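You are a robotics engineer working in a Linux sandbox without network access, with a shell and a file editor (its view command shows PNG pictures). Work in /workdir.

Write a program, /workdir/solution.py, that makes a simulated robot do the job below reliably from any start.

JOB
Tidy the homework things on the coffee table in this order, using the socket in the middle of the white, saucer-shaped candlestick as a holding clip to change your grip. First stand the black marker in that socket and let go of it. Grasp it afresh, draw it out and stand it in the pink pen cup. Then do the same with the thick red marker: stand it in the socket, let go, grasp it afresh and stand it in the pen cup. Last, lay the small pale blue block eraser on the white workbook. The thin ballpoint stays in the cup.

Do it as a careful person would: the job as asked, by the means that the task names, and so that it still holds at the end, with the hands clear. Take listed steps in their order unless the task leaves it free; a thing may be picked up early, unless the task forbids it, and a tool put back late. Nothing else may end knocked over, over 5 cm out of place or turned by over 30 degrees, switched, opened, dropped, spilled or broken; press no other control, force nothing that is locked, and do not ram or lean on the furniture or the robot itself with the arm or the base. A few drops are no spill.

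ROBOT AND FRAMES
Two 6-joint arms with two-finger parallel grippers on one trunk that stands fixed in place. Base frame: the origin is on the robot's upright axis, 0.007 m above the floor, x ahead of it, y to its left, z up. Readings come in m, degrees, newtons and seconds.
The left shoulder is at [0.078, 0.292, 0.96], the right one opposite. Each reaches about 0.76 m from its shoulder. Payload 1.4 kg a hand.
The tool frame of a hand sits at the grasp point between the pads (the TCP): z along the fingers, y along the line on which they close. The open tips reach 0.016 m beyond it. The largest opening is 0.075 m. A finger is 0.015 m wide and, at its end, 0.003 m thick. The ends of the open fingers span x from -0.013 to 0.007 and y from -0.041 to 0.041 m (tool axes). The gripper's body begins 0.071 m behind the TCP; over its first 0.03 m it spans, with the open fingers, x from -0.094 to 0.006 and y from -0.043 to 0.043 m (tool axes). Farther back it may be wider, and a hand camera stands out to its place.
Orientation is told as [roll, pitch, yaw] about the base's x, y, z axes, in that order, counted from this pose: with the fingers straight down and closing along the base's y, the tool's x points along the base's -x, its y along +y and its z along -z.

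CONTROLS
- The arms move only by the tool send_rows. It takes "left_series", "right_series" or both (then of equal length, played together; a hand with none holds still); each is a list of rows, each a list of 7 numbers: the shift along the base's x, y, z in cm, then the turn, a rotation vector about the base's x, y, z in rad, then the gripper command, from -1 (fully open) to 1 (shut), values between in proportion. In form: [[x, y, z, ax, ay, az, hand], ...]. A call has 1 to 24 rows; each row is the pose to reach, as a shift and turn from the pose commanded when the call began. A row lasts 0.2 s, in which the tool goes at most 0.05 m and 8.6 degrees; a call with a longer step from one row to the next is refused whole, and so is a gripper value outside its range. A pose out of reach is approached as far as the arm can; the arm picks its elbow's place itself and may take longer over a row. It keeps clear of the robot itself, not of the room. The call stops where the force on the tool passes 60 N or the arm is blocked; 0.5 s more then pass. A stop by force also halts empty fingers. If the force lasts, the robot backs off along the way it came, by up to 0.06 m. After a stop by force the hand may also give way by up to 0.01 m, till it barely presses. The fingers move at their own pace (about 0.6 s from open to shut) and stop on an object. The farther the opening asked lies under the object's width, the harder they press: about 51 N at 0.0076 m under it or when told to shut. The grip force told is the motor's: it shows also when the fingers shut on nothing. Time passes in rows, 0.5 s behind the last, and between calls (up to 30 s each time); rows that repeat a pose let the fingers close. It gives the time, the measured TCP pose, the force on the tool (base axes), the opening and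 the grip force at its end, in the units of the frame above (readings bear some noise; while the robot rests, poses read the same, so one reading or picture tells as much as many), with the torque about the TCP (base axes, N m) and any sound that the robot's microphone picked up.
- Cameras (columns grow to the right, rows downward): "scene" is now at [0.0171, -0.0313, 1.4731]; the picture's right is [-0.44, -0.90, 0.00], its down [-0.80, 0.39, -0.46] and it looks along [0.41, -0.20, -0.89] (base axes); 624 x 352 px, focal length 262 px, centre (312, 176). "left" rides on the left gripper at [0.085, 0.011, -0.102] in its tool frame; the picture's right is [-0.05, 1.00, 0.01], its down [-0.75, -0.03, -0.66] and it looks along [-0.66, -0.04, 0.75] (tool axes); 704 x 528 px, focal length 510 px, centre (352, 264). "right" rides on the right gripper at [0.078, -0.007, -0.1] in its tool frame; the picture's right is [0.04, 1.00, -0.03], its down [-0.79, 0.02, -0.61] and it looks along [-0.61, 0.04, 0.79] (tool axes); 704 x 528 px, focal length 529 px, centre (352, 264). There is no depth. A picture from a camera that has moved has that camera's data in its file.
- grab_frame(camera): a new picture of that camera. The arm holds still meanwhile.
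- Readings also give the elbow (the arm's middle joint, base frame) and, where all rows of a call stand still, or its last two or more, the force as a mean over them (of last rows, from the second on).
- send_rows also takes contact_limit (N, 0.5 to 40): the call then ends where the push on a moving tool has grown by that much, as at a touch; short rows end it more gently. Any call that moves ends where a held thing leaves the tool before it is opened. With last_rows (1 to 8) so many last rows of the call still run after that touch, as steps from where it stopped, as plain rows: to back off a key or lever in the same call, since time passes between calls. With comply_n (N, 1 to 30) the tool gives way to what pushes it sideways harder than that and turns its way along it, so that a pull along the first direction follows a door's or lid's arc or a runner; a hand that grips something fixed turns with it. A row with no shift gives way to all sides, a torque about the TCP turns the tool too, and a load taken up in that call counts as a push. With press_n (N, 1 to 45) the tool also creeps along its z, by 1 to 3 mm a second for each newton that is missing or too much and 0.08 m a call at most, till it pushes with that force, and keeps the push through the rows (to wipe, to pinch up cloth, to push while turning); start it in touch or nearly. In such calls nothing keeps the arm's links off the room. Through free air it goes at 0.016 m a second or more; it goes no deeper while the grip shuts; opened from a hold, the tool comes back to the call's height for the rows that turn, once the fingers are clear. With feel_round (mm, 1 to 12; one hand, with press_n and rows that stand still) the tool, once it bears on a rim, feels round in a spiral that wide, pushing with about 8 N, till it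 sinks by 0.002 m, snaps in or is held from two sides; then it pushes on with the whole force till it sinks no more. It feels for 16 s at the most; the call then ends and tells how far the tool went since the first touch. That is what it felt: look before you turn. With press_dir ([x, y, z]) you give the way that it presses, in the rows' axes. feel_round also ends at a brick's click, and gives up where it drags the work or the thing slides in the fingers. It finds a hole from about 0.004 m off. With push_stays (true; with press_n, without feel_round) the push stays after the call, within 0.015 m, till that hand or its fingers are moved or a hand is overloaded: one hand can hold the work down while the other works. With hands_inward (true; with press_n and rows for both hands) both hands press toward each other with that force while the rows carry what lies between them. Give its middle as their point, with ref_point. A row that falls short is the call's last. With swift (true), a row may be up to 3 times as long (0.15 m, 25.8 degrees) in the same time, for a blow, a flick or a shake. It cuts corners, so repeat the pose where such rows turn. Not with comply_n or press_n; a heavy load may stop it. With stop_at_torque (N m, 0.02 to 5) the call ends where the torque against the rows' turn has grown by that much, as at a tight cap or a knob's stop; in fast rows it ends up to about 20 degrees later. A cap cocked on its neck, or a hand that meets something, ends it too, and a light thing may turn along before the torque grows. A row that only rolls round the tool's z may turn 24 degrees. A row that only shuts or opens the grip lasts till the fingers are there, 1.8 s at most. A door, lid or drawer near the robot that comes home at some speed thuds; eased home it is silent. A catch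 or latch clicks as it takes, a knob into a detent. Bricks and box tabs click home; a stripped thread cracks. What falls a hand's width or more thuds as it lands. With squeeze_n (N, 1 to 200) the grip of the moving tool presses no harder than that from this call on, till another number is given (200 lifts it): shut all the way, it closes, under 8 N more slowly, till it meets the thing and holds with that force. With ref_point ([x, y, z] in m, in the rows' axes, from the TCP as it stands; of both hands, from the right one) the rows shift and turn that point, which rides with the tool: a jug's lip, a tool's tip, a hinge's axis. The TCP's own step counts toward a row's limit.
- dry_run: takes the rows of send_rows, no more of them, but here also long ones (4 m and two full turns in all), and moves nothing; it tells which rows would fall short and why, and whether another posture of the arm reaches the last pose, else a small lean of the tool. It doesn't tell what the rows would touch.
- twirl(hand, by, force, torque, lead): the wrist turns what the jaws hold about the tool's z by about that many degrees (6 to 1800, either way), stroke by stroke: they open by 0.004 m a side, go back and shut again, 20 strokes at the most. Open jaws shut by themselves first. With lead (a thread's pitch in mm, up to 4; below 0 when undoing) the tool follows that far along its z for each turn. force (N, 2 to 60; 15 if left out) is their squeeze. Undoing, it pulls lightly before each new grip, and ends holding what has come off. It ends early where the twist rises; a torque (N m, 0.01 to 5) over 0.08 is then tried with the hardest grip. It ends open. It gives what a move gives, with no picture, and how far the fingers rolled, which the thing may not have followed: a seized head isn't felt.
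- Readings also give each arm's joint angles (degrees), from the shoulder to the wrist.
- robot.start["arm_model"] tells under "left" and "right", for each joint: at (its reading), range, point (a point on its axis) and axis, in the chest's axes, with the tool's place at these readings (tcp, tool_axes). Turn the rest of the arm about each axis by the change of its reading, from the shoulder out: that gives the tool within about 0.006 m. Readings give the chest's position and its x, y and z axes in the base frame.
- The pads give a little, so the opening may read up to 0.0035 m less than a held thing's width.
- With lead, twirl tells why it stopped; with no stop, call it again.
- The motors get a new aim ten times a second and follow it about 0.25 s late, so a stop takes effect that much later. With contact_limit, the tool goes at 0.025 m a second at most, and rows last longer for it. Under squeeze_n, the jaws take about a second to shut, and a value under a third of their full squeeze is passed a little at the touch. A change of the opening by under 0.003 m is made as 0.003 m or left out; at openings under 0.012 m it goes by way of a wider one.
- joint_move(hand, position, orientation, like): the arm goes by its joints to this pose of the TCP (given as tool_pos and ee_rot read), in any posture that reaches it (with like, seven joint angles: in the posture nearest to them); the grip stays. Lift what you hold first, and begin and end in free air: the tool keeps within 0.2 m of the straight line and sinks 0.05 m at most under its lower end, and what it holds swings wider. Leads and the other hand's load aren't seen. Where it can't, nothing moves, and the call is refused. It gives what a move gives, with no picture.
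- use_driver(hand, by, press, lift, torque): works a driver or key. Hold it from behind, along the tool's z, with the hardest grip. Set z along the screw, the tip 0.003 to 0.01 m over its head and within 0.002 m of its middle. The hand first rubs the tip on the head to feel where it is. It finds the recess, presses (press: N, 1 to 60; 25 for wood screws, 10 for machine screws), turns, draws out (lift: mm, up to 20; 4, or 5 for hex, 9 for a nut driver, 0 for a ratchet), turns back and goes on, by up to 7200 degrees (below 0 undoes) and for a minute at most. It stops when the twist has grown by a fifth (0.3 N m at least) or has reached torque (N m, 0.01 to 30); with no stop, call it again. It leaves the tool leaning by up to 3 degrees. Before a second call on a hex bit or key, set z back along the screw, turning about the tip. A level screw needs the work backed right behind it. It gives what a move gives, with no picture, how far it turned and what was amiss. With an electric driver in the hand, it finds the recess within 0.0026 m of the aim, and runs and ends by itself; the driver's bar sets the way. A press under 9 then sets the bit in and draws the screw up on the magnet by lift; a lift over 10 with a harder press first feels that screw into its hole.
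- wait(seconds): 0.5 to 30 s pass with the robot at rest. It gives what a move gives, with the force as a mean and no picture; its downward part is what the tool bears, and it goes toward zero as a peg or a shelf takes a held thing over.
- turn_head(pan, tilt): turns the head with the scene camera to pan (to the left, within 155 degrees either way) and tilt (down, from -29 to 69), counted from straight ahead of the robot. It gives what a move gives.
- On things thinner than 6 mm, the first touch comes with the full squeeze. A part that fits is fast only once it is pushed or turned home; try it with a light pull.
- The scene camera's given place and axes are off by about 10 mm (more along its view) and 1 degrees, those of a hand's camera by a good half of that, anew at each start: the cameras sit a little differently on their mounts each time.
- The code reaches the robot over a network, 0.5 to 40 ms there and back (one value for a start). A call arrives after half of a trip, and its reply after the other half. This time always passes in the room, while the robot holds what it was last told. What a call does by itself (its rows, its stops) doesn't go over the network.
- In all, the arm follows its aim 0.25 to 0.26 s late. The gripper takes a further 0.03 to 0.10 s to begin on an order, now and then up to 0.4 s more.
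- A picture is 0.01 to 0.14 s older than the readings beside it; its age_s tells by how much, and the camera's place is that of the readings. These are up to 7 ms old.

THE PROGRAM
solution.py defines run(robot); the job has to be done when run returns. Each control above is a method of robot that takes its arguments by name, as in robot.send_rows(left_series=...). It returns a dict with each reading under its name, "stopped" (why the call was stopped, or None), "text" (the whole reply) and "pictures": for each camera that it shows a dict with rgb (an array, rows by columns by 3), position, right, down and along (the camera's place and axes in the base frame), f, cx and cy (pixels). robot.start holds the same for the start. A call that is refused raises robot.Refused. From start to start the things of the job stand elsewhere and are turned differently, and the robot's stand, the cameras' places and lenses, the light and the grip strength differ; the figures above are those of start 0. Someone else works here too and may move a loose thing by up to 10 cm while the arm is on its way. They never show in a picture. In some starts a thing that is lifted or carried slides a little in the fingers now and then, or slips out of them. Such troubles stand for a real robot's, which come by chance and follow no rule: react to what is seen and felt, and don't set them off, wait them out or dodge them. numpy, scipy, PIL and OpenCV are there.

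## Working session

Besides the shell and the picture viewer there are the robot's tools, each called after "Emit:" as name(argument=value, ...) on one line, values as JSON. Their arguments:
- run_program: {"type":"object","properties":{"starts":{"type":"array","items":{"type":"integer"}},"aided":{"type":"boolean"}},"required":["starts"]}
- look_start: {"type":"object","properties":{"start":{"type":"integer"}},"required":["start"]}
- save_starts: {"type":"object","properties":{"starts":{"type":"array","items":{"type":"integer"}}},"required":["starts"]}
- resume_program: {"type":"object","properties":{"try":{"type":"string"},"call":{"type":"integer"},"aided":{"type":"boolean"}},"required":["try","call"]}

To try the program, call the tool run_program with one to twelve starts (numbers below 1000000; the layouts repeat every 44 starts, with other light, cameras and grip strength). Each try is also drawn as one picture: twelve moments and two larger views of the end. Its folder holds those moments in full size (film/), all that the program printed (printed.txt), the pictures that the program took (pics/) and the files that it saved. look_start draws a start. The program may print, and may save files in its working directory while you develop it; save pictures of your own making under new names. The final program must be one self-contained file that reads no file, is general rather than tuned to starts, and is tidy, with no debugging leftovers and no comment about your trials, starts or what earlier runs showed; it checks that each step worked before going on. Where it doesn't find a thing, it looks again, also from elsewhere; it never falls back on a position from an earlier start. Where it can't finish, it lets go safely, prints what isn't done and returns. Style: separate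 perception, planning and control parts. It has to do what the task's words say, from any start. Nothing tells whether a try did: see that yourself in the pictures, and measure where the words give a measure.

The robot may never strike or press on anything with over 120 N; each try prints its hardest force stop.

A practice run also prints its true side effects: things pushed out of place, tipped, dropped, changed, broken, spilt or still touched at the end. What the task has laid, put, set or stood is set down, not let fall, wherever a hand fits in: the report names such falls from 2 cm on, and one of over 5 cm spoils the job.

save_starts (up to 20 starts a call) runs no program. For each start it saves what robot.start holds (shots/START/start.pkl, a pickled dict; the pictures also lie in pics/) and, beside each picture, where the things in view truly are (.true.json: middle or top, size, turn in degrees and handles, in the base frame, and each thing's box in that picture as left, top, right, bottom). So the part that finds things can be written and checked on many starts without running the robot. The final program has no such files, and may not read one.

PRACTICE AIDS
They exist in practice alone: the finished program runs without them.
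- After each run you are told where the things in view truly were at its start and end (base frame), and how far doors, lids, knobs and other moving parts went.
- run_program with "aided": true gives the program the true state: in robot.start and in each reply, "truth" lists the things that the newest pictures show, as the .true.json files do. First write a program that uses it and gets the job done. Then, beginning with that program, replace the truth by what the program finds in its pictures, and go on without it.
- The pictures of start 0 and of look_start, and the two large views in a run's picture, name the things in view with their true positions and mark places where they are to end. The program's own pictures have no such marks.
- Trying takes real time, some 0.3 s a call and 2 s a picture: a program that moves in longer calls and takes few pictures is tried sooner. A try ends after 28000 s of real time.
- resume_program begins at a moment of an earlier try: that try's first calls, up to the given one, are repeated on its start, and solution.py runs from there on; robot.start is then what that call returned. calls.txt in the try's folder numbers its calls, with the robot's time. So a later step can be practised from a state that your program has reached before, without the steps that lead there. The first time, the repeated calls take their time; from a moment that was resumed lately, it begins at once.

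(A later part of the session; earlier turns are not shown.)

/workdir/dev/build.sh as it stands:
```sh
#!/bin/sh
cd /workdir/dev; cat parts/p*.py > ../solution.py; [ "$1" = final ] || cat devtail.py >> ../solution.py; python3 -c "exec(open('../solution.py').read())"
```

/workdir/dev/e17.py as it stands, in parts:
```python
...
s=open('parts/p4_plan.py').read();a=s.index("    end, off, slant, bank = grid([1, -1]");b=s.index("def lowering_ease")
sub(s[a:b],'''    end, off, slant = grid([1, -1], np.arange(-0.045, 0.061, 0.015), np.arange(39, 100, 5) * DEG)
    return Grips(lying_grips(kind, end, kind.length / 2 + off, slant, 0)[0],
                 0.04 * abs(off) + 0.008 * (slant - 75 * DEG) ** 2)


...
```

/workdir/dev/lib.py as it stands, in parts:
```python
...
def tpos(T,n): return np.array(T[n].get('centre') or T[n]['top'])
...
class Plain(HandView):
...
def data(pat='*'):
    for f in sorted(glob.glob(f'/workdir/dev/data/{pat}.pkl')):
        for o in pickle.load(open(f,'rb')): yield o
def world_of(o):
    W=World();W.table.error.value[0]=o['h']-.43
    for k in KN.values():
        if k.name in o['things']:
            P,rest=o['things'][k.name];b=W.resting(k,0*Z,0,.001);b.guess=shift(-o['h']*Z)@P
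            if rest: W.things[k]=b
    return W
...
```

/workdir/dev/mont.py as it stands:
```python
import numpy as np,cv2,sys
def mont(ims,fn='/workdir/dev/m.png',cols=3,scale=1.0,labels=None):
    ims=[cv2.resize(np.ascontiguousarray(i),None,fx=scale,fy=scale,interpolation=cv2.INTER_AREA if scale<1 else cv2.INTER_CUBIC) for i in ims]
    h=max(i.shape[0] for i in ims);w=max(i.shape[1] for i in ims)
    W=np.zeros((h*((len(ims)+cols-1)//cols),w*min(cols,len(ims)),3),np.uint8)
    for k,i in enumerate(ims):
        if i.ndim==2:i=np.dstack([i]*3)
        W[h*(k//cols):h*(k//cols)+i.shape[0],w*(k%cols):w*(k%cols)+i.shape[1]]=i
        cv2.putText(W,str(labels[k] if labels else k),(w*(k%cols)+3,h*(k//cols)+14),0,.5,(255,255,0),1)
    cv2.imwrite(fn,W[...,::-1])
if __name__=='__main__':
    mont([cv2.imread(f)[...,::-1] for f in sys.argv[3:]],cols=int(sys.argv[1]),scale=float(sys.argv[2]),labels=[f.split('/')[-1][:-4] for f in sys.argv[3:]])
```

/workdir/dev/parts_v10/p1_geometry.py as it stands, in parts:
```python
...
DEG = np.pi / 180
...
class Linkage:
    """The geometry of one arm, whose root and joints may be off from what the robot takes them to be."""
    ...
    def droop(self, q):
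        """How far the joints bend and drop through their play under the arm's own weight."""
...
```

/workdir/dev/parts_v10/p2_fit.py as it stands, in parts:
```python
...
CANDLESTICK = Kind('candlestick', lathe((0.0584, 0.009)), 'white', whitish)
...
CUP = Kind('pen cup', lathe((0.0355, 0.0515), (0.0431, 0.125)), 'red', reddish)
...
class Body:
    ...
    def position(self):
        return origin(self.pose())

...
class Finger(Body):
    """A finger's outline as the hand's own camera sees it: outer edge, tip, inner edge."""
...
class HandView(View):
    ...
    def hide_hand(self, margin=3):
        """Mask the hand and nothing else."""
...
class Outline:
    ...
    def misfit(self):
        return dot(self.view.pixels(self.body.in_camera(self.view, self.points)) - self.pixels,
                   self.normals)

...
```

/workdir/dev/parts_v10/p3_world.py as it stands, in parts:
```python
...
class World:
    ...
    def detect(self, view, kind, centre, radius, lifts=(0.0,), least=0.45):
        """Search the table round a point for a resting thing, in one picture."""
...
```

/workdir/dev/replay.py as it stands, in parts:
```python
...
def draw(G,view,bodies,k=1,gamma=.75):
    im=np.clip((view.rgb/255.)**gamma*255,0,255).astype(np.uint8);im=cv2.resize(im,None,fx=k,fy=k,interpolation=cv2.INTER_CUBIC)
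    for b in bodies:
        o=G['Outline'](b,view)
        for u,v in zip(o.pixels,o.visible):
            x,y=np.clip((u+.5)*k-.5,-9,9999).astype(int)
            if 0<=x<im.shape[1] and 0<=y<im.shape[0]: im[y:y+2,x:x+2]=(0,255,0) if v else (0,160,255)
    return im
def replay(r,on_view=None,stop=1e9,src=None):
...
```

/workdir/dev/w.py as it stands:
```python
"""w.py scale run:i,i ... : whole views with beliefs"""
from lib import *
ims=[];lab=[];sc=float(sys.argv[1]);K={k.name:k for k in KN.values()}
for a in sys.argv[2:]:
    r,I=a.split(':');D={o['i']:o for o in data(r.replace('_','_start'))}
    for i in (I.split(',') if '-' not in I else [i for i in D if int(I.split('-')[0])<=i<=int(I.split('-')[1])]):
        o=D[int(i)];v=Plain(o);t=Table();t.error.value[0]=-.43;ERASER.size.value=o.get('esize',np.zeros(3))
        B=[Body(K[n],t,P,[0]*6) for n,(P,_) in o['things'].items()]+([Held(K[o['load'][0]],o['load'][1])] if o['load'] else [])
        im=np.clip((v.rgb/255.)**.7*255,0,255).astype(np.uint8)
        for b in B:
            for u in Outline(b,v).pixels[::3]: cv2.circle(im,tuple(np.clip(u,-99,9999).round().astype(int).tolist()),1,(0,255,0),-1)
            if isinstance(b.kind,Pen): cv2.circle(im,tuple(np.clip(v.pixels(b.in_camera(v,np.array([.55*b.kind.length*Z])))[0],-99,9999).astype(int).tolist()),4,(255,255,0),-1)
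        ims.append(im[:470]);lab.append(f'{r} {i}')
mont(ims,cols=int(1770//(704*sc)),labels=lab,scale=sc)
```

View /workdir/dev/m.png

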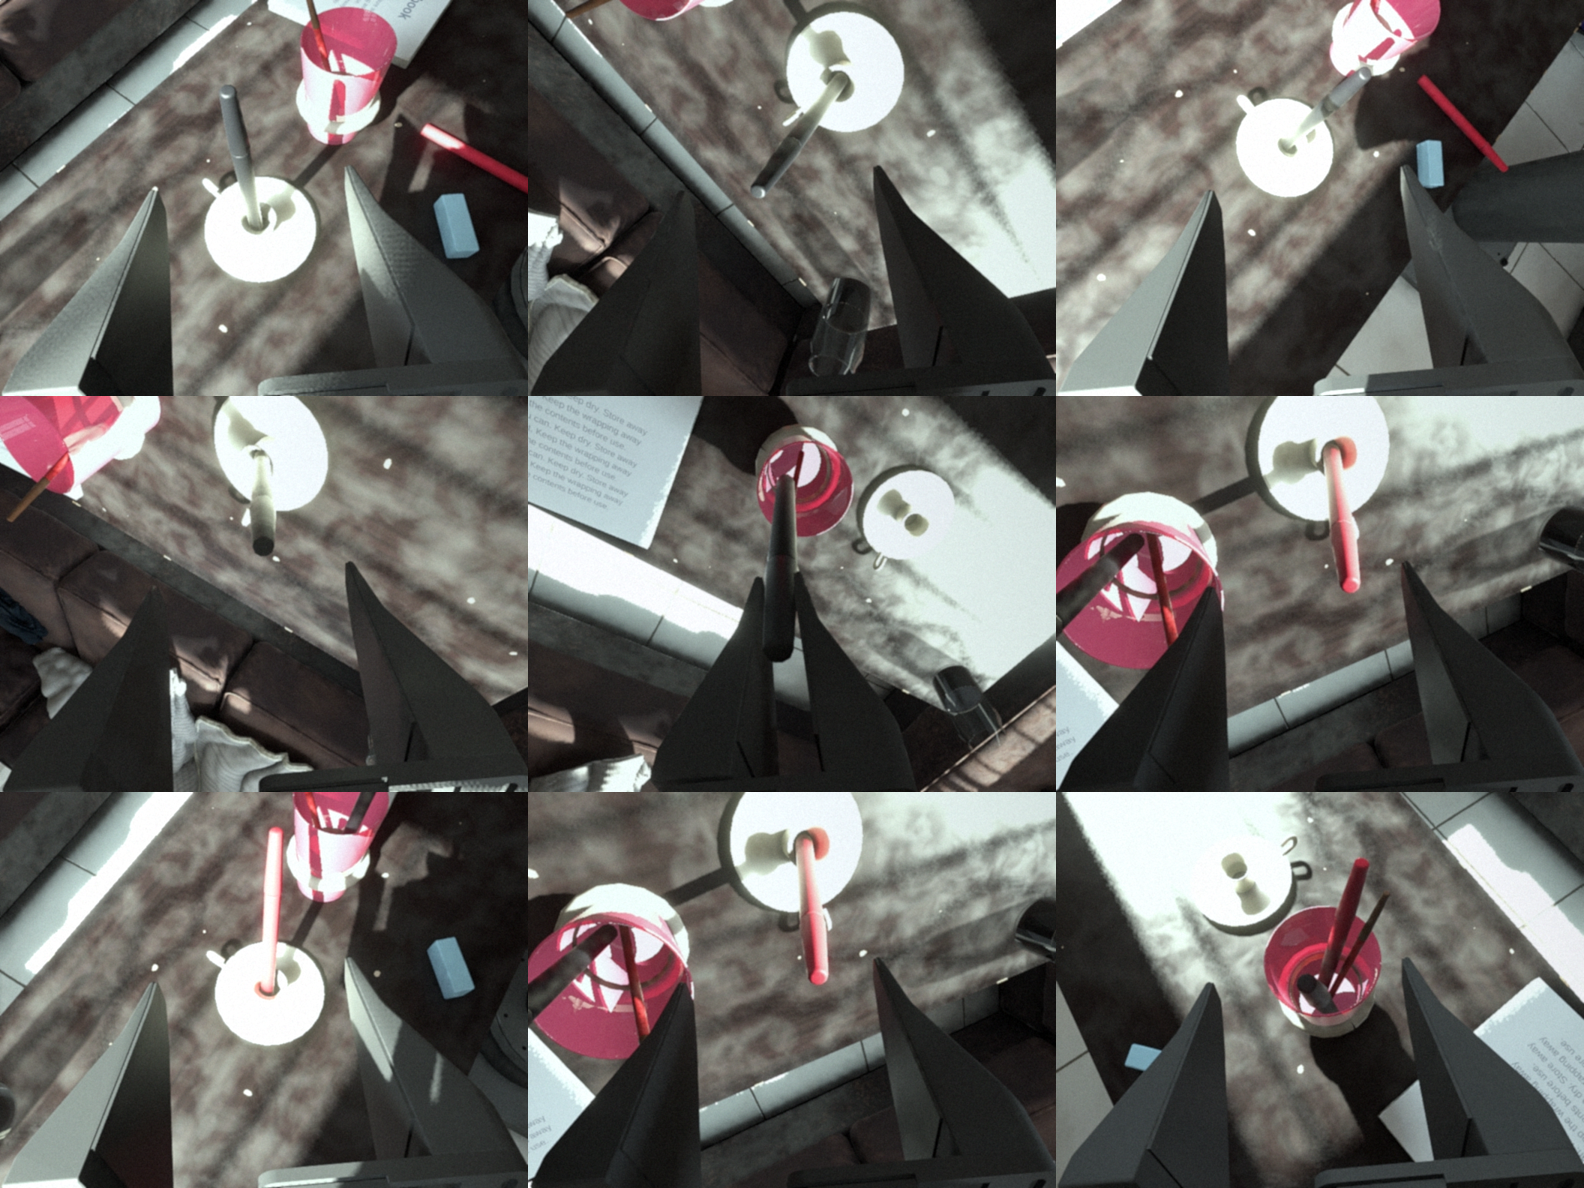

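```bash
cd /workdir/dev && cp ../solution.py final_v10.py && ./build.sh && cat t_cal.py | head -60; cat t_err.py | head -40; cat take.py
```

```text
from lib import *
ims=[];lab=[]
for s in map(int,sys.argv[1:]):
    T=tr.truth(s);V,z=pickle.load(open(f'w_{s}.pkl','rb'));W=World();C=Calibration('left');t=time.time()
    for k in KN.values(): k.size.value*=0
    V=[HandView(v['p'],C,joints_for('left',told(v['st'],'left')),v['st']['left_gripper_width']) for v in V]
    A=V[:21:3];W.sightings+=fit_fingers(A);print(s,'mount',origin(A[0].mount())*1000-origin(A[0].told_mount)*1000,C.mount_error.value[3:]/DEG,'was',z[6:9]*1000,'%.1fs'%(time.time()-t))
    for v in V: v.hide_hand()
    for n in ('white candlestick_top','pen cup'):
        W.things[n]=W.resting(KN[n],tpos(T,n)+.01,0,play=.0007);o=[]
        for v in A:
            b=W.detect(v,KN[n],tpos(T,n),.08,lifts=(-.04,-.02,0,.02,.04));o.append(b.score*100 if b else 0)
            if b: ol=fit([b],[v],[b.error],(2,))[0];ol.body=W.things[n];W.sightings.append(ol)
        print('  ',n,np.array(o))
    W.refine();print('   kept',len(W.sightings),'dq',C.joint_error.value/DEG,'was',np.degrees(z[:6])*[-1,1,1,1,1,-1],'table',(W.table.height()-T['coffee table']['foot_top_z'][1])*1000,[(W.things[n].position()-tpos(T,n))[:2]*1000 for n in W.things],CUP.size.value*100,CANDLESTICK.size.value*100,'%.1fs'%(time.time()-t))
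    print('   slack',np.array([norm(v.slack.value) for v in A])/DEG*10, 'rms',np.array([np.sqrt(np.average(s.misfit() ** 2, weights=s.weights + 1e-9)) for s in W.sightings]))
    for n in ('black','red','eraser'):
        o=''
        for v in V:
            y=np.radians(T[n]['yaw']+90)
            if Outline(W.resting(KN[n],tpos(T,n),y),v).visible.mean()<.5: continue
            b=W.detect(v,KN[n],tpos(T,n),.2,least=.1)
            o+=' -' if b is None else ' %.2f%s'%(b.score,((b.position()-tpos(T,n))*1000).round().astype(int))
            if n=='black' and lab.count(s)<3: ims.append(draw(v,[b])[:400]);lab.append(s)
        print('  ',n,o.replace('  ',' '))
mont(ims,cols=3,scale=.75,labels=lab)
from lib import *
def taxis(t):
    y,ti=np.radians(t['yaw']),np.radians(t['tilt']);return np.sin(ti)*heading(y-np.pi/2)+np.cos(ti)*Z
if __name__=='__main__':
  for o in data(sys.argv[1] if len(sys.argv)>1 else '*'):
    if not o['load'] or 'marker' not in o['load'][0]: continue
    n=o['load'][0].split()[0];t=o['T'].get(n)
    if not t: continue
    P=o['tool']@o['load'][1];oc=o['things']['pen cup'][0][:3,3]-tpos(o['T'],'pen cup')+0.0625*Z;os_=o['things']['candlestick'][0][:3,3]-tpos(o['T'],'white candlestick_top')+.005*Z
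    print(o['run'],o['i'],n,'err',(P[:3,3]-t['centre'])*1e3,'cup',oc*1e3,'cs',os_*1e3,'axis',P[:3,2]*57.3,'tilt %.1f'%np.degrees(np.arccos(P[2,2])),t['tilt'],t['yaw'],'slant %.1f'%np.degrees(np.arctan2(o['load'][1][0,2],-o['load'][1][2,2])))
"""take.py NNN: views.pkl -> data/"""
import sys,glob,pickle,os,truth as tr
for d in [d for d in glob.glob(f'/workdir/runs/{sys.argv[1]}*') if os.path.exists(d+'/views.pkl')]:
    L=pickle.load(open(d+'/log.pkl','rb'));V=pickle.load(open(d+'/views.pkl','rb'));P=sorted(glob.glob(d+'/pics/*.png'),key=lambda f:int(f.split('/')[-1].split('_')[0]))[2:];T={};j=0
    for o in V:
        while j<=o['i']: tr.parse(L[j][2].get('truth',[]),T);j+=1
        o.update(T=dict(T),fresh=list(tr.parse(L[o['i']][2].get('truth',[]))),file=P[o['npic']],run=os.path.basename(d))
    pickle.dump(V,open('/workdir/dev/data/'+os.path.basename(d)+'.pkl','wb'))
```

Emit:
run_program(starts=[4430,4204], aided=true)

```text
start 4430: the program ran to its end; ended at 754 s after 418 calls; force stops 0; side effects: none; picture: runs/037_start4430/film.png
truly, at the start (base frame, m): marker middle [0.303, 0.041, 0.456], turned -95.0 degrees; white candlestick top [0.483, 0.306, 0.454], turned -5.0 degrees; marker middle [0.304, 0.11, 0.456], turned -95.0 degrees; eraser middle [0.322, 0.198, 0.461], turned -143.0 degrees; workbook middle [0.559, -0.122, 0.456], turned 90.0 degrees; enamel candlestick middle [0.496, 0.305, 0.466], turned -5.0 degrees; ballpoint pen middle [0.509, 0.144, 0.535], turned -96.0 degrees; pen cup middle [0.49, 0.145, 0.511], turned -95.0 degrees; coffee table middle [0.479, 0.166, 0.225], turned -96.0 degrees; glass middle [0.683, 0.539, 0.514], turned -95.0 degrees
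truly, at the end (base frame, m): marker middle [0.481, 0.116, 0.56], turned -35.0 degrees; white candlestick top [0.485, 0.304, 0.454], turned -5.0 degrees; marker middle [0.488, 0.154, 0.545], turned 28.0 degrees; eraser middle [0.564, -0.123, 0.475], turned 138.0 degrees; workbook middle [0.559, -0.122, 0.456], turned 90.0 degrees
Trying again: the black marker is not seen where it was.
Trying again: the black marker is not to be found.
Trying again: the pen cup is not seen where it was.
Trying again: the candlestick is not seen where it was.
Trying again: the eraser is not seen where it was.

start 4204: the program ran to its end; ended at 669 s after 390 calls; force stops 0; side effects: none; picture: runs/037_start4204/film.png
truly, at the start (base frame, m): marker middle [0.397, -0.081, 0.444], turned -89.0 degrees; white candlestick top [0.547, 0.2, 0.442], turned 1.0 degrees; marker middle [0.391, -0.012, 0.444], turned -89.0 degrees; eraser middle [0.371, 0.138, 0.45], turned 81.0 degrees; workbook middle [0.588, -0.27, 0.443], turned -172.0 degrees; ballpoint pen middle [0.587, 0.064, 0.523], turned -34.0 degrees; pen cup middle [0.576, 0.047, 0.499], turned -33.0 degrees; enamel candlestick middle [0.56, 0.2, 0.454], turned 1.0 degrees; coffee table middle [0.558, 0.06, 0.215], turned -91.0 degrees
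truly, at the end (base frame, m): marker middle [0.594, 0.06, 0.541], turned -71.0 degrees; white candlestick top [0.55, 0.2, 0.442], turned 1.0 degrees; pen cup top [0.577, 0.047, 0.44], turned -33.0 degrees; marker middle [0.567, 0.059, 0.533], turned 138.0 degrees; eraser middle [0.559, -0.274, 0.464], turned 118.0 degrees; workbook middle [0.588, -0.27, 0.443], turned -172.0 degrees
Trying again: the red marker did not go down to the bottom of the cup.
Trying again: the fingers did not shut on the eraser.
```

```bash
cd /workdir/dev && cp final_v10.py ../solution.py; export OMP_NUM_THREADS=1; python3 take.py 037; sed -n 1,24p ../runs/037_start4430/trace.txt | cut -c1-110; cat > t_drift.py <<'E'
from lib import *
for run in sys.argv[1:]:
  last=None
  for o in data(run):
    try: oc=o['things']['pen cup'][0][:3,3]-tpos(o['T'],'pen cup')+0.0625*Z;os_=o['things']['candlestick'][0][:3,3]-tpos(o['T'],'white candlestick_top')+.005*Z
    except Exception as e: continue
    v=np.r_[oc,os_]*1e3
    if last is None or abs(v-last).max()>2.5: print(o['run'],o['i'],o['side'],'cup',v[:3].round(),'cs',v[3:].round()); last=v
E
sed -n 1,30p lib.py | cut -c1-200; python3 t_drift.py 037_start4430
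```

```text
  0 persist()
  0  survey() -> True
  5   detect(pen cup [0.5 0.  0. ] 0.4500) -> pen cup:0.81
  5   detect(candlestick [0.52 0.13 0.43] 0.3000) -> candlestick:0.74
  5   detect(workbook [0.52 0.13 0.43] 0.4800) -> workbook:0.56
  5   detect(eraser [0.52 0.13 0.43] 0.3300) -> eraser:0.77
  5   detect(red marker [0.52 0.13 0.43] 0.3000) -> red marker:0.74
 19   detect(candlestick [0.5  0.3  0.44] 0.0900 -0.0500 -0.0250 0.0000 0.0250 0.0500) -> candlestick:0.81
 19   detect(pen cup [0.51 0.13 0.44] 0.0900 -0.0500 -0.0250 0.0000 0.0250 0.0500) -> pen cup:0.53
 19   detect(candlestick [0.5  0.3  0.44] 0.0900 -0.0500 -0.0250 0.0000 0.0250 0.0500) -> candlestick:0.60
 19   detect(pen cup [0.51 0.13 0.44] 0.0900 -0.0500 -0.0250 0.0000 0.0250 0.0500) -> None
 19   detect(candlestick [0.5  0.3  0.44] 0.0900 -0.0500 -0.0250 0.0000 0.0250 0.0500) -> candlestick:0.80
 19   detect(pen cup [0.51 0.13 0.44] 0.0900 -0.0500 -0.0250 0.0000 0.0250 0.0500) -> pen cup:0.74
 19   detect(candlestick [0.5  0.3  0.44] 0.0900 -0.0500 -0.0250 0.0000 0.0250 0.0500) -> candlestick:0.72
 19   detect(pen cup [0.51 0.13 0.44] 0.0900 -0.0500 -0.0250 0.0000 0.0250 0.0500) -> pen cup:0.64
 19   detect(candlestick [0.5  0.3  0.44] 0.0900 -0.0500 -0.0250 0.0000 0.0250 0.0500) -> candlestick:0.81
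 19   detect(pen cup [0.51 0.13 0.44] 0.0900 -0.0500 -0.0250 0.0000 0.0250 0.0500) -> pen cup:0.66
 19   detect(candlestick [0.5  0.3  0.44] 0.0900 -0.0500 -0.0250 0.0000 0.0250 0.0500) -> candlestick:0.78
 19   detect(pen cup [0.51 0.13 0.44] 0.0900 -0.0500 -0.0250 0.0000 0.0250 0.0500) -> pen cup:0.51
 19 persist()
 19  look_over_table() -> True
 19   find(eraser) -> True
 21    check(eraser) -> 0.0128
 21     detect(eraser [0.32 0.2  0.44] 0.1200) -> eraser:0.77
import pickle,glob,time,sys,os,truth as tr
from mont import mont
for _f in sorted(glob.glob('/workdir/dev/parts/p*.py')): exec(compile(open(_f).read(),_f,'exec'))
np.set_printoptions(precision=1,suppress=True,linewidth=220)
def told(st,c): return frame(Rotation.from_euler('xyz',st[c+'_ee_rot'],degrees=True).as_matrix()@np.diag([-1.,1,-1]),st[c+'_tool_pos'])
KN={'black':BLACK,'red':RED,'eraser':ERASER,'workbook':WORKBOOK,'pen cup':CUP,'white candlestick_top':CANDLESTICK,'ballpoint pen':BALLPOINT}
def tpos(T,n): return np.array(T[n].get('centre') or T[n]['top'])
def draw(view,bodies,k=1,gamma=.7):
    im=np.clip((view.rgb/255.)**gamma*255,0,255).astype(np.uint8);im[view.free==0]//=2
    im=cv2.resize(im,None,fx=k,fy=k,interpolation=cv2.INTER_CUBIC)
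    for b in bodies:
        if b is None: continue
        for u in (b if isinstance(b,Outline) else Outline(b,view)).pixels:
            x,y=((u+.5)*k).astype(int)
            if 0<=x<im.shape[1] and 0<=y<im.shape[0]: im[y:y+2,x:x+2]=(0,255,0)
    return im
class Plain(HandView):
    def __init__(s,o):
        C=o['cam'];View.__init__(s,dict(rgb=np.ascontiguousarray(cv2.imread(o['file'])[...,::-1]),f=o['f'],cx=352,cy=264,right=C[:3,0],down=C[:3,1],along=C[:3,2],position=C[:3,3]));s.o=o;s.opening=o['
    def tool(s): return s.o['tool']
    def mount(s): return inverse(s.o['tool'])@s.o['cam']
    def unknowns(s): return []
def data(pat='*'):
    for f in sorted(glob.glob(f'/workdir/dev/data/{pat}.pkl')):
        for o in pickle.load(open(f,'rb')): yield o
def world_of(o):
    W=World();W.table.error.value[0]=o['h']-.43
    for k in KN.values():
        if k.name in o['things']:
            P,rest=o['things'][k.name];b=W.resting(k,0*Z,0,.001);b.guess=shift(-o['h']*Z)@P
037_start4430 7 left cup [-2.  4. -4.] cs [-3.  6. -4.]
037_start4430 93 left cup [-3.  3. -6.] cs [-8.  3. -5.]
037_start4430 133 left cup [ 9. 10. -6.] cs [-8.  3. -5.]
037_start4430 139 left cup [-7.  0. -6.] cs [-9.  3. -6.]
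037_start4430 155 left cup [ 8.  8. -5.] cs [-9.  4. -6.]
037_start4430 158 left cup [-3. -3. -6.] cs [-9.  4. -6.]
037_start4430 193 left cup [-6. -2. -5.] cs [-9.  4. -6.]
037_start4430 250 left cup [-6. -2. -5.] cs [-10.   1.  -5.]
037_start4430 254 left cup [ 7. 10. -5.] cs [-8.  3. -6.]
037_start4430 258 left cup [ 4.  8. -7.] cs [-8.  4. -6.]
037_start4430 263 left cup [ 4.  8. -7.] cs [ 1. 12. -5.]
037_start4430 265 left cup [ 4.  8. -7.] cs [-9.  3. -6.]
037_start4430 271 left cup [-7. -0. -6.] cs [-10.   2.  -6.]
037_start4430 275 left cup [ 1.  6. -5.] cs [-10.   2.  -6.]
037_start4430 279 left cup [ 1.  5. -5.] cs [-0. 10. -5.]
037_start4430 360 right cup [-4.  2. -1.] cs [-5.  3. -3.]
```

```bash
cd /workdir/dev && cat replay.py | cut -c1-260; export OMP_NUM_THREADS=1; python3 - <<'E'
from lib import *
print([o['i'] for o in data('037_start4430')][:8])
E
python3 w.py 0.7 037_4430:7-19
```

```text
"""replay.py RUN [calls...]  : replays a run's own program on its log; draws the beliefs into the pictures"""
import pickle,glob,sys,os,cv2,numpy as np,truth as tr
from mont import mont
np.set_printoptions(precision=1,suppress=True,linewidth=220)
def folder(r): return f'/workdir/runs/{r}' if os.path.isdir(f'/workdir/runs/{r}') else sorted(glob.glob(f'/workdir/runs/{r}*') if '_' in r or r[0]=='0' and len(r)==3 else glob.glob(f'/workdir/runs/*_start{r}'))[-1]
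class End(BaseException): pass
class Fake:
    Refused=ValueError
    def __init__(s,d,hook=None,stop=1e9):
        s.d=d;s.L=pickle.load(open(d+'/log.pkl','rb'));s.i=0;s.hook=hook;s.stop=stop;s.T={};s.P=sorted(glob.glob(d+'/pics/*.png'),key=lambda f:int(f.split('/')[-1].split('_')[0]))[3:];s.start=s.get(0)
    def get(s,i):
        r=s.L[i][2];tr.parse(r.get('truth',[]),s.T)
        for c,p in r['pictures'].items(): s.file=s.P.pop(0) if i else f'{s.d}/pics/000_{c}.png';p['rgb']=np.ascontiguousarray(cv2.imread(s.file)[...,::-1])
        return r
    def __getattr__(s,n):
        def call(**k):
            if s.hook: s.hook(s)
            s.i+=1
            if s.i>=len(s.L) or s.i>s.stop: raise End
            if s.L[s.i][0]!=n: print('diverged at',s.i,n);raise End
            return s.get(s.i)
        return call
def draw(G,view,bodies,k=1,gamma=.75):
    im=np.clip((view.rgb/255.)**gamma*255,0,255).astype(np.uint8);im=cv2.resize(im,None,fx=k,fy=k,interpolation=cv2.INTER_CUBIC)
    for b in bodies:
        o=G['Outline'](b,view)
        for u,v in zip(o.pixels,o.visible):
            x,y=np.clip((u+.5)*k-.5,-9,9999).astype(int)
            if 0<=x<im.shape[1] and 0<=y<im.shape[0]: im[y:y+2,x:x+2]=(0,255,0) if v else (0,160,255)
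    return im
def replay(r,on_view=None,stop=1e9,src=None):
    d=folder(r);G={};code=open(src or d+'/solution.py').read();exec(compile(code,src or d+'/solution.py','exec'),G);V={};init=G['View'].__init__;J=[]
    def vi(v,p):
        init(v,p);V[F.i]=v;v.file=F.file

    G['View'].__init__=vi
    def hook(F):
        if F.i and F.i in V and on_view: on_view(G,J[0],F,V[F.i])
    F=Fake(d,hook,stop);J.append(G['Job'](G['Tap'](F)))
    try: J[0].run();hook(F)
    except End: pass
    except G['Setback'] as e: hook(F)
    return G,J[0],F,V
if __name__=='__main__':
    want=[int(a) for a in sys.argv[2:]];ims=[];lab=[]
    def on_view(G,J,F,v):
        if want and F.i not in want: return
        B=list(J.world.things.values())
        if hasattr(v,'calibration'): B+=[b for b in [J.arms[v.calibration.nominal.side].load] if b]
        ims.append(draw(G,v,B)[:450]);lab.append(F.i)
    replay(sys.argv[1],on_view,max(want) if want else 1e9);n=len(ims)
    mont(ims,cols=2 if n<=4 else 3 if n<=9 else 4 if n<=20 else 5,scale=1 if n<=4 else .75 if n<=9 else .55 if n<=20 else .45,labels=lab)
[7, 10, 12, 14, 17, 19, 21, 23]
```

View /workdir/dev/m.png

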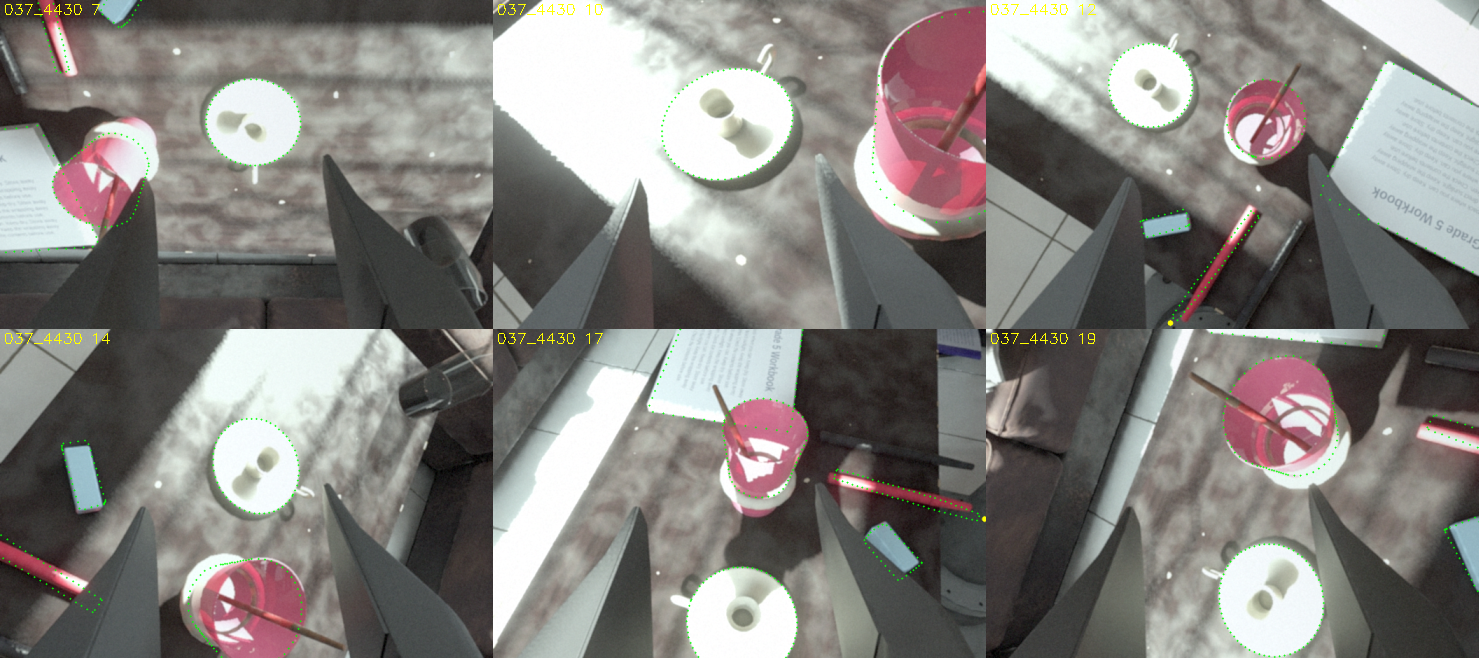

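```bash
cd /workdir/dev && export OMP_NUM_THREADS=1; cat > t_post.py <<'E'
from lib import *
for o in data(sys.argv[1]):
    if o['side']!='left' or o['load']: continue
    v=Plain(o); v.hide_hand(); W=world_of(o); out=''
    for n,k in (('white candlestick_top',CANDLESTICK),('pen cup',CUP)):
        b=W.detect(v,k,tpos(o['T'],n),0.05)
        out+=' %-16s'%(((b.position()-tpos(o['T'],n))[:2]*1e3).round() if b else '-')
    L=Linkage('left'); d=L.droop(o['q'])
    print(o['i'],(o['q']/DEG).round().astype(int),(d[2:]*1e3).round().astype(int),out)
E
python3 t_post.py 037_start4430 | grep -v -- "-  *-  *$"
```

```text
7 [ 6 40 97 45 -4  5] [ 3 -2  1  0]  [-4.  6.]        [-4.  6.]       
10 [-47  96  89 -18  65 101] [-1  3 -7  0]  [-3.  5.]        -               
12 [-47  26 119  17  37 100] [ 3  4 -5  0]  [-4.  3.]        [-2.  2.]       
14 [-38  86  35  92  35  -6] [ 3 -7 -4 -1]  [-2.  6.]        [4. 4.]         
17 [ 28  93  34  87 -62 -59] [ 3 -6  6  0]  [-3.  6.]        [-1.  6.]       
19 [  12   63  122  -42  -42 -110] [1 7 5 1]  [-3.  5.]        [-4.  5.]       
23 [ -6  66 120  -9 -10 -86] [-1  2  4  0]  [-9.  0.]        -               
29 [  9  88  46  64 -57 -66] [ 3 -4  6  0]  -                [-3.  4.]       
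31 [ -6  62  66  49 -20 -49] [4 0 4 1]  [-4.  2.]        [-2.  4.]       
33 [-27  54  61  91  -9 -30] [ 4 -6  3  0]  [-6. -4.]        [-0. -3.]       
35 [-21  35 102  43 -34 -82] [3 0 5 0]  [-2. -5.]        [ 0. -3.]       
93 [  8  50  84  42  -9 -27] [4 1 3 0]  [-8.  3.]        [-8.  3.]       
95 [ 41  61  93  37 -54 -71] [ 2 -3  6  0]  [-8.  4.]        -               
97 [ 35  73  48  80 -44 -90] [ 4 -5  6 -1]  [-8.  3.]        [-8.  3.]       
99 [ -5  64  55  72   9 -54] [ 4 -4 -1 -1]  [-8.  3.]        -               
101 [ 23  75  63  50 -35 -69] [ 3 -3  5  0]  [-9.  3.]        -               
103 [-17  78  56  72 -37 -72] [ 3 -6  5  0]  -                [ 0. 13.]       
105 [  1  71  63  80 -25 -23] [ 3 -7  4  0]  [-7. -1.]        -               
107 [-26  62  43  69 -27 -88] [5 3 5 0]  -                [6. 5.]         
109 [ 34  79  56  70 -31 -51] [ 3 -6  5  0]  [-10.   2.]      -               
111 [  -8   68   50   39  -26 -110] [5 5 5 0]  -                [3. 9.]         
113 [  14   69   40   69  -31 -103] [5 2 5 0]  [3. 9.]          [ 3. 10.]       
115 [ 23  68  68  47 -29 -73] [ 3 -2  5  0]  [-8.  3.]        -               
117 [ -2  63  77  58 -45 -89] [ 3 -4  6 -1]  -                [-6. -0.]       
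119 [  3  49  82  78 -18 -45] [ 3 -6  4  0]  [-7. -2.]        [ 2. -7.]       
123 [ 31  32 112  41 -25 -63] [ 3 -3  5  0]  [-7.  1.]        -               
125 [ -2  71  40  48 -37 -93] [5 5 5 1]  -                [ 6. 11.]       
127 [  10   67   38   65  -25 -103] [5 3 5 0]  [ 4. 10.]        [ 6. 12.]       
129 [ 24  56  90  26 -35 -42] [3 3 5 1]  [-8.  3.]        -               
131 [ 37  77  57  78 -52 -45] [ 3 -6  6  0]  [-8.  3.]        [-7.  2.]       
133 [-16  73  40  75  -6 -50] [ 4 -3  3  0]  -                [12. 10.]       
135 [ -5  80  32  75 -19 -22] [ 4 -3  4  1]  [ 6. 11.]        [14. 11.]       
137 [-20  69  41  77   3   5] [ 4 -3 -2  0]  [ 3. 12.]        [13.  5.]       
139 [-48  77  48  71  51  56] [ 4 -4 -6  0]  -                [-7.  0.]       
141 [-25  52  71  53   9  81] [ 4  2 -3  0]  -                [-6.  2.]       
143 [-17  66  59  60  18 -12] [ 4 -3 -3 -1]  [-10.   3.]      [-8.  1.]       
191 [-39  61  67  46  27  16] [ 4  1 -4 -1]  -                [-5. -5.]       
193 [-57  70  75  43  55  70] [ 3 -3 -6  0]  -                [-5. -3.]       
198 [-50  80 114 -39  18 -43] [-1  5 -3  0]  [-2. -0.]        -               
208 [-50  92 102 -39  19 -43] [-1  5 -3  0]  [6. 3.]          -               
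248 [ 22  57  80  42 -29 -25] [3 0 5 1]  [-10.   2.]      -               
250 [ -5  54  69  65   3 -52] [ 4 -4  1  0]  [-10.   1.]      -               
252 [  5  73  48  70  -8 -97] [ 4 -4  3  0]  [-7.  3.]        -               
254 [ -3  81  34  78 -31 -93] [ 4 -4  5  0]  [4. 9.]          [7. 9.]         
256 [  2  77  38  75 -31 -56] [ 4 -4  5  0]  [3. 9.]          [ 6. 10.]       
258 [-14  60  50  73  -4 -56] [ 4 -2  3  0]  [-0.  6.]        [3. 8.]         
260 [  -1   73   35   87  -29 -111] [ 4 -4  5 -1]  [2. 7.]          [5. 9.]         
263 [ 1 79 35 72  0 -1] [ 4 -3  0  0]  [ 1. 12.]        [ 6. 11.]       
265 [ 22  52  87  36 -29 -34] [3 1 5 1]  [-9.  3.]        -               
267 [  1  32  99  41   0 -66] [4 3 3 0]  [-10.   2.]      -               
269 [ 39  84  56  73 -63 -50] [ 3 -6  6  0]  [-10.   3.]      [-9.  2.]       
271 [  8  59  80  47 -36 -93] [ 3 -2  5  0]  [-8.  0.]        [-7.  1.]       
273 [  -6   63   61   56  -29 -110] [4 1 5 0]  [-8. -0.]        [-7. -0.]       
275 [ 13  86  38  80 -52 -72] [ 3 -5  6  0]  [-1.  6.]        [2. 7.]         
277 [ -6  67  49  67 -19 -38] [ 4 -3  4  0]  [-2.  6.]        [-1.  6.]       
279 [ 1 77 40 69  0 -1] [ 4 -3  0  0]  [-0. 10.]        [5. 9.]         
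318 [-14  61  45  79  -1 -18] [ 4 -3  2  0]  [-3.  7.]        [7. 5.]         
320 [  9  76  52  67 -46 -89] [ 4 -4  6 -1]  [-3.  4.]        [-2.  5.]       
322 [ -29   50   71   34  -29 -102] [5 6 5 1]  -                [-3.  0.]       
324 [  3  81  83  27 -18 -55] [ 1 -4  4  0]  [-10.   0.]      -               
```

```bash
cd /workdir/dev && export OMP_NUM_THREADS=1; cat > t_post2.py <<'E'
import replay as R, numpy as np, sys
from mont import mont
G,J,F,V=R.replay(sys.argv[1],stop=int(sys.argv[2]))
globals().update({k:v for k,v in G.items() if k[0]!='_' and k not in 'R J F V'.split()})
for a in J.arms.values():
    C=a.calibration
    if not C.done: continue
    print(a.side,'root',C.root_error.value*1e3,'joint',C.joint_error.value/DEG,'mount',C.mount_error.value[:3]*1e3,C.mount_error.value[3:]/DEG)
    for i,v in V.items():
        if getattr(v,'calibration',0) is C and i: print(i,(v.slack.value/v.slack.sigma))
W=J.world
print([(s.body.kind.name[:4],round(float(np.sqrt(np.average(s.misfit()**2,weights=s.weights+1e-9))),1),int(s.weights.sum())) for s in W.sightings])
vs=[v for i,v in V.items() if i and hasattr(v,'calibration')][:2]
mont([R.draw(G,v,[Finger(s,v.opening) for s in (1,-1)]) for v in vs],cols=2,scale=1,labels=[0,1])
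E
python3 t_post2.py 037_start4430 20
```

```text
left root [11.8 -1.  -0.  -6.   1.2  0.4] joint [ 0.9  1.8 -0.9  4.2  0.3  2.6] mount [ -0.8  -2.8 -13.7] [ 0.6  0.  -0.2]
7 [ 1.5 -1.7 -2.4 -1.9  2.7  0.2]
10 [-0.7  0.7 -0.2 -0.  -1.7 -0.1]
12 [2.8 1.4 1.9 1.1 2.2 0.1]
14 [-1.8  0.5  0.1 -0.2 -2.3  0.4]
17 [-2.8  0.9  1.8  1.9 -1.4 -0.4]
19 [ 1.1 -1.7 -1.2 -0.8  0.5 -0.2]
[('pen ', 0.8, 9), ('cand', 0.2, 22), ('work', 0.4, 21), ('eras', 0.5, 9), ('fing', 0.4, 155), ('fing', 0.3, 156), ('cand', 0.4, 131), ('pen ', 2.5, 22), ('cand', 0.3, 135), ('cand', 0.7, 119), ('pen ', 2.0, 39), ('cand', 0.6, 120), ('cand', 0.3, 159), ('pen ', 0.7, 42), ('cand', 0.3, 138), ('pen ', 1.0, 37)]
```

View /workdir/dev/m.png

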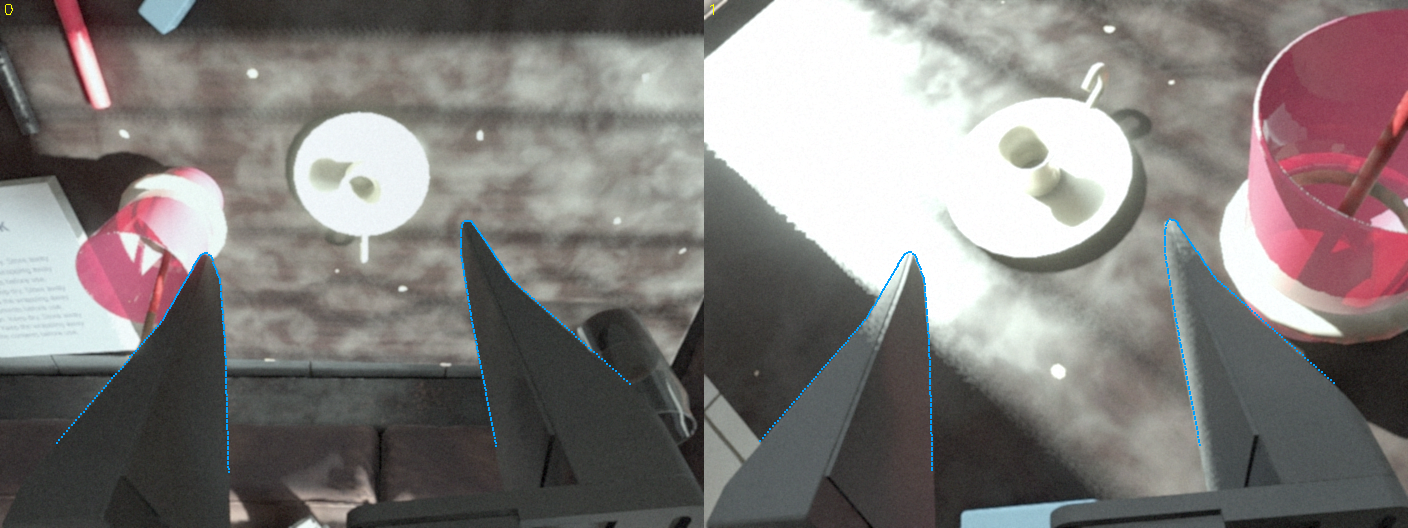

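```bash
cd /workdir && md5sum solution.py dev/final_v10.py && wc -l solution.py && grep -n "open(\|imwrite\|pickle\|truth" solution.py | head
```

```text
9ec49e480adb0468171b1209b9853e93  solution.py
9ec49e480adb0468171b1209b9853e93  dev/final_v10.py
2288 solution.py
1703:    def open(self, opening=FULLY_OPEN):
1720:            self.open(before)
1836:        arm.open()
2038:        arm.open(opening)
2060:        arm.open(arm.opening + 0.018)
2064:        arm.open()
2085:        arm.open(opening)
2091:        arm.open()
2122:        arm.open(0.045)
2173:                arm.open()
```

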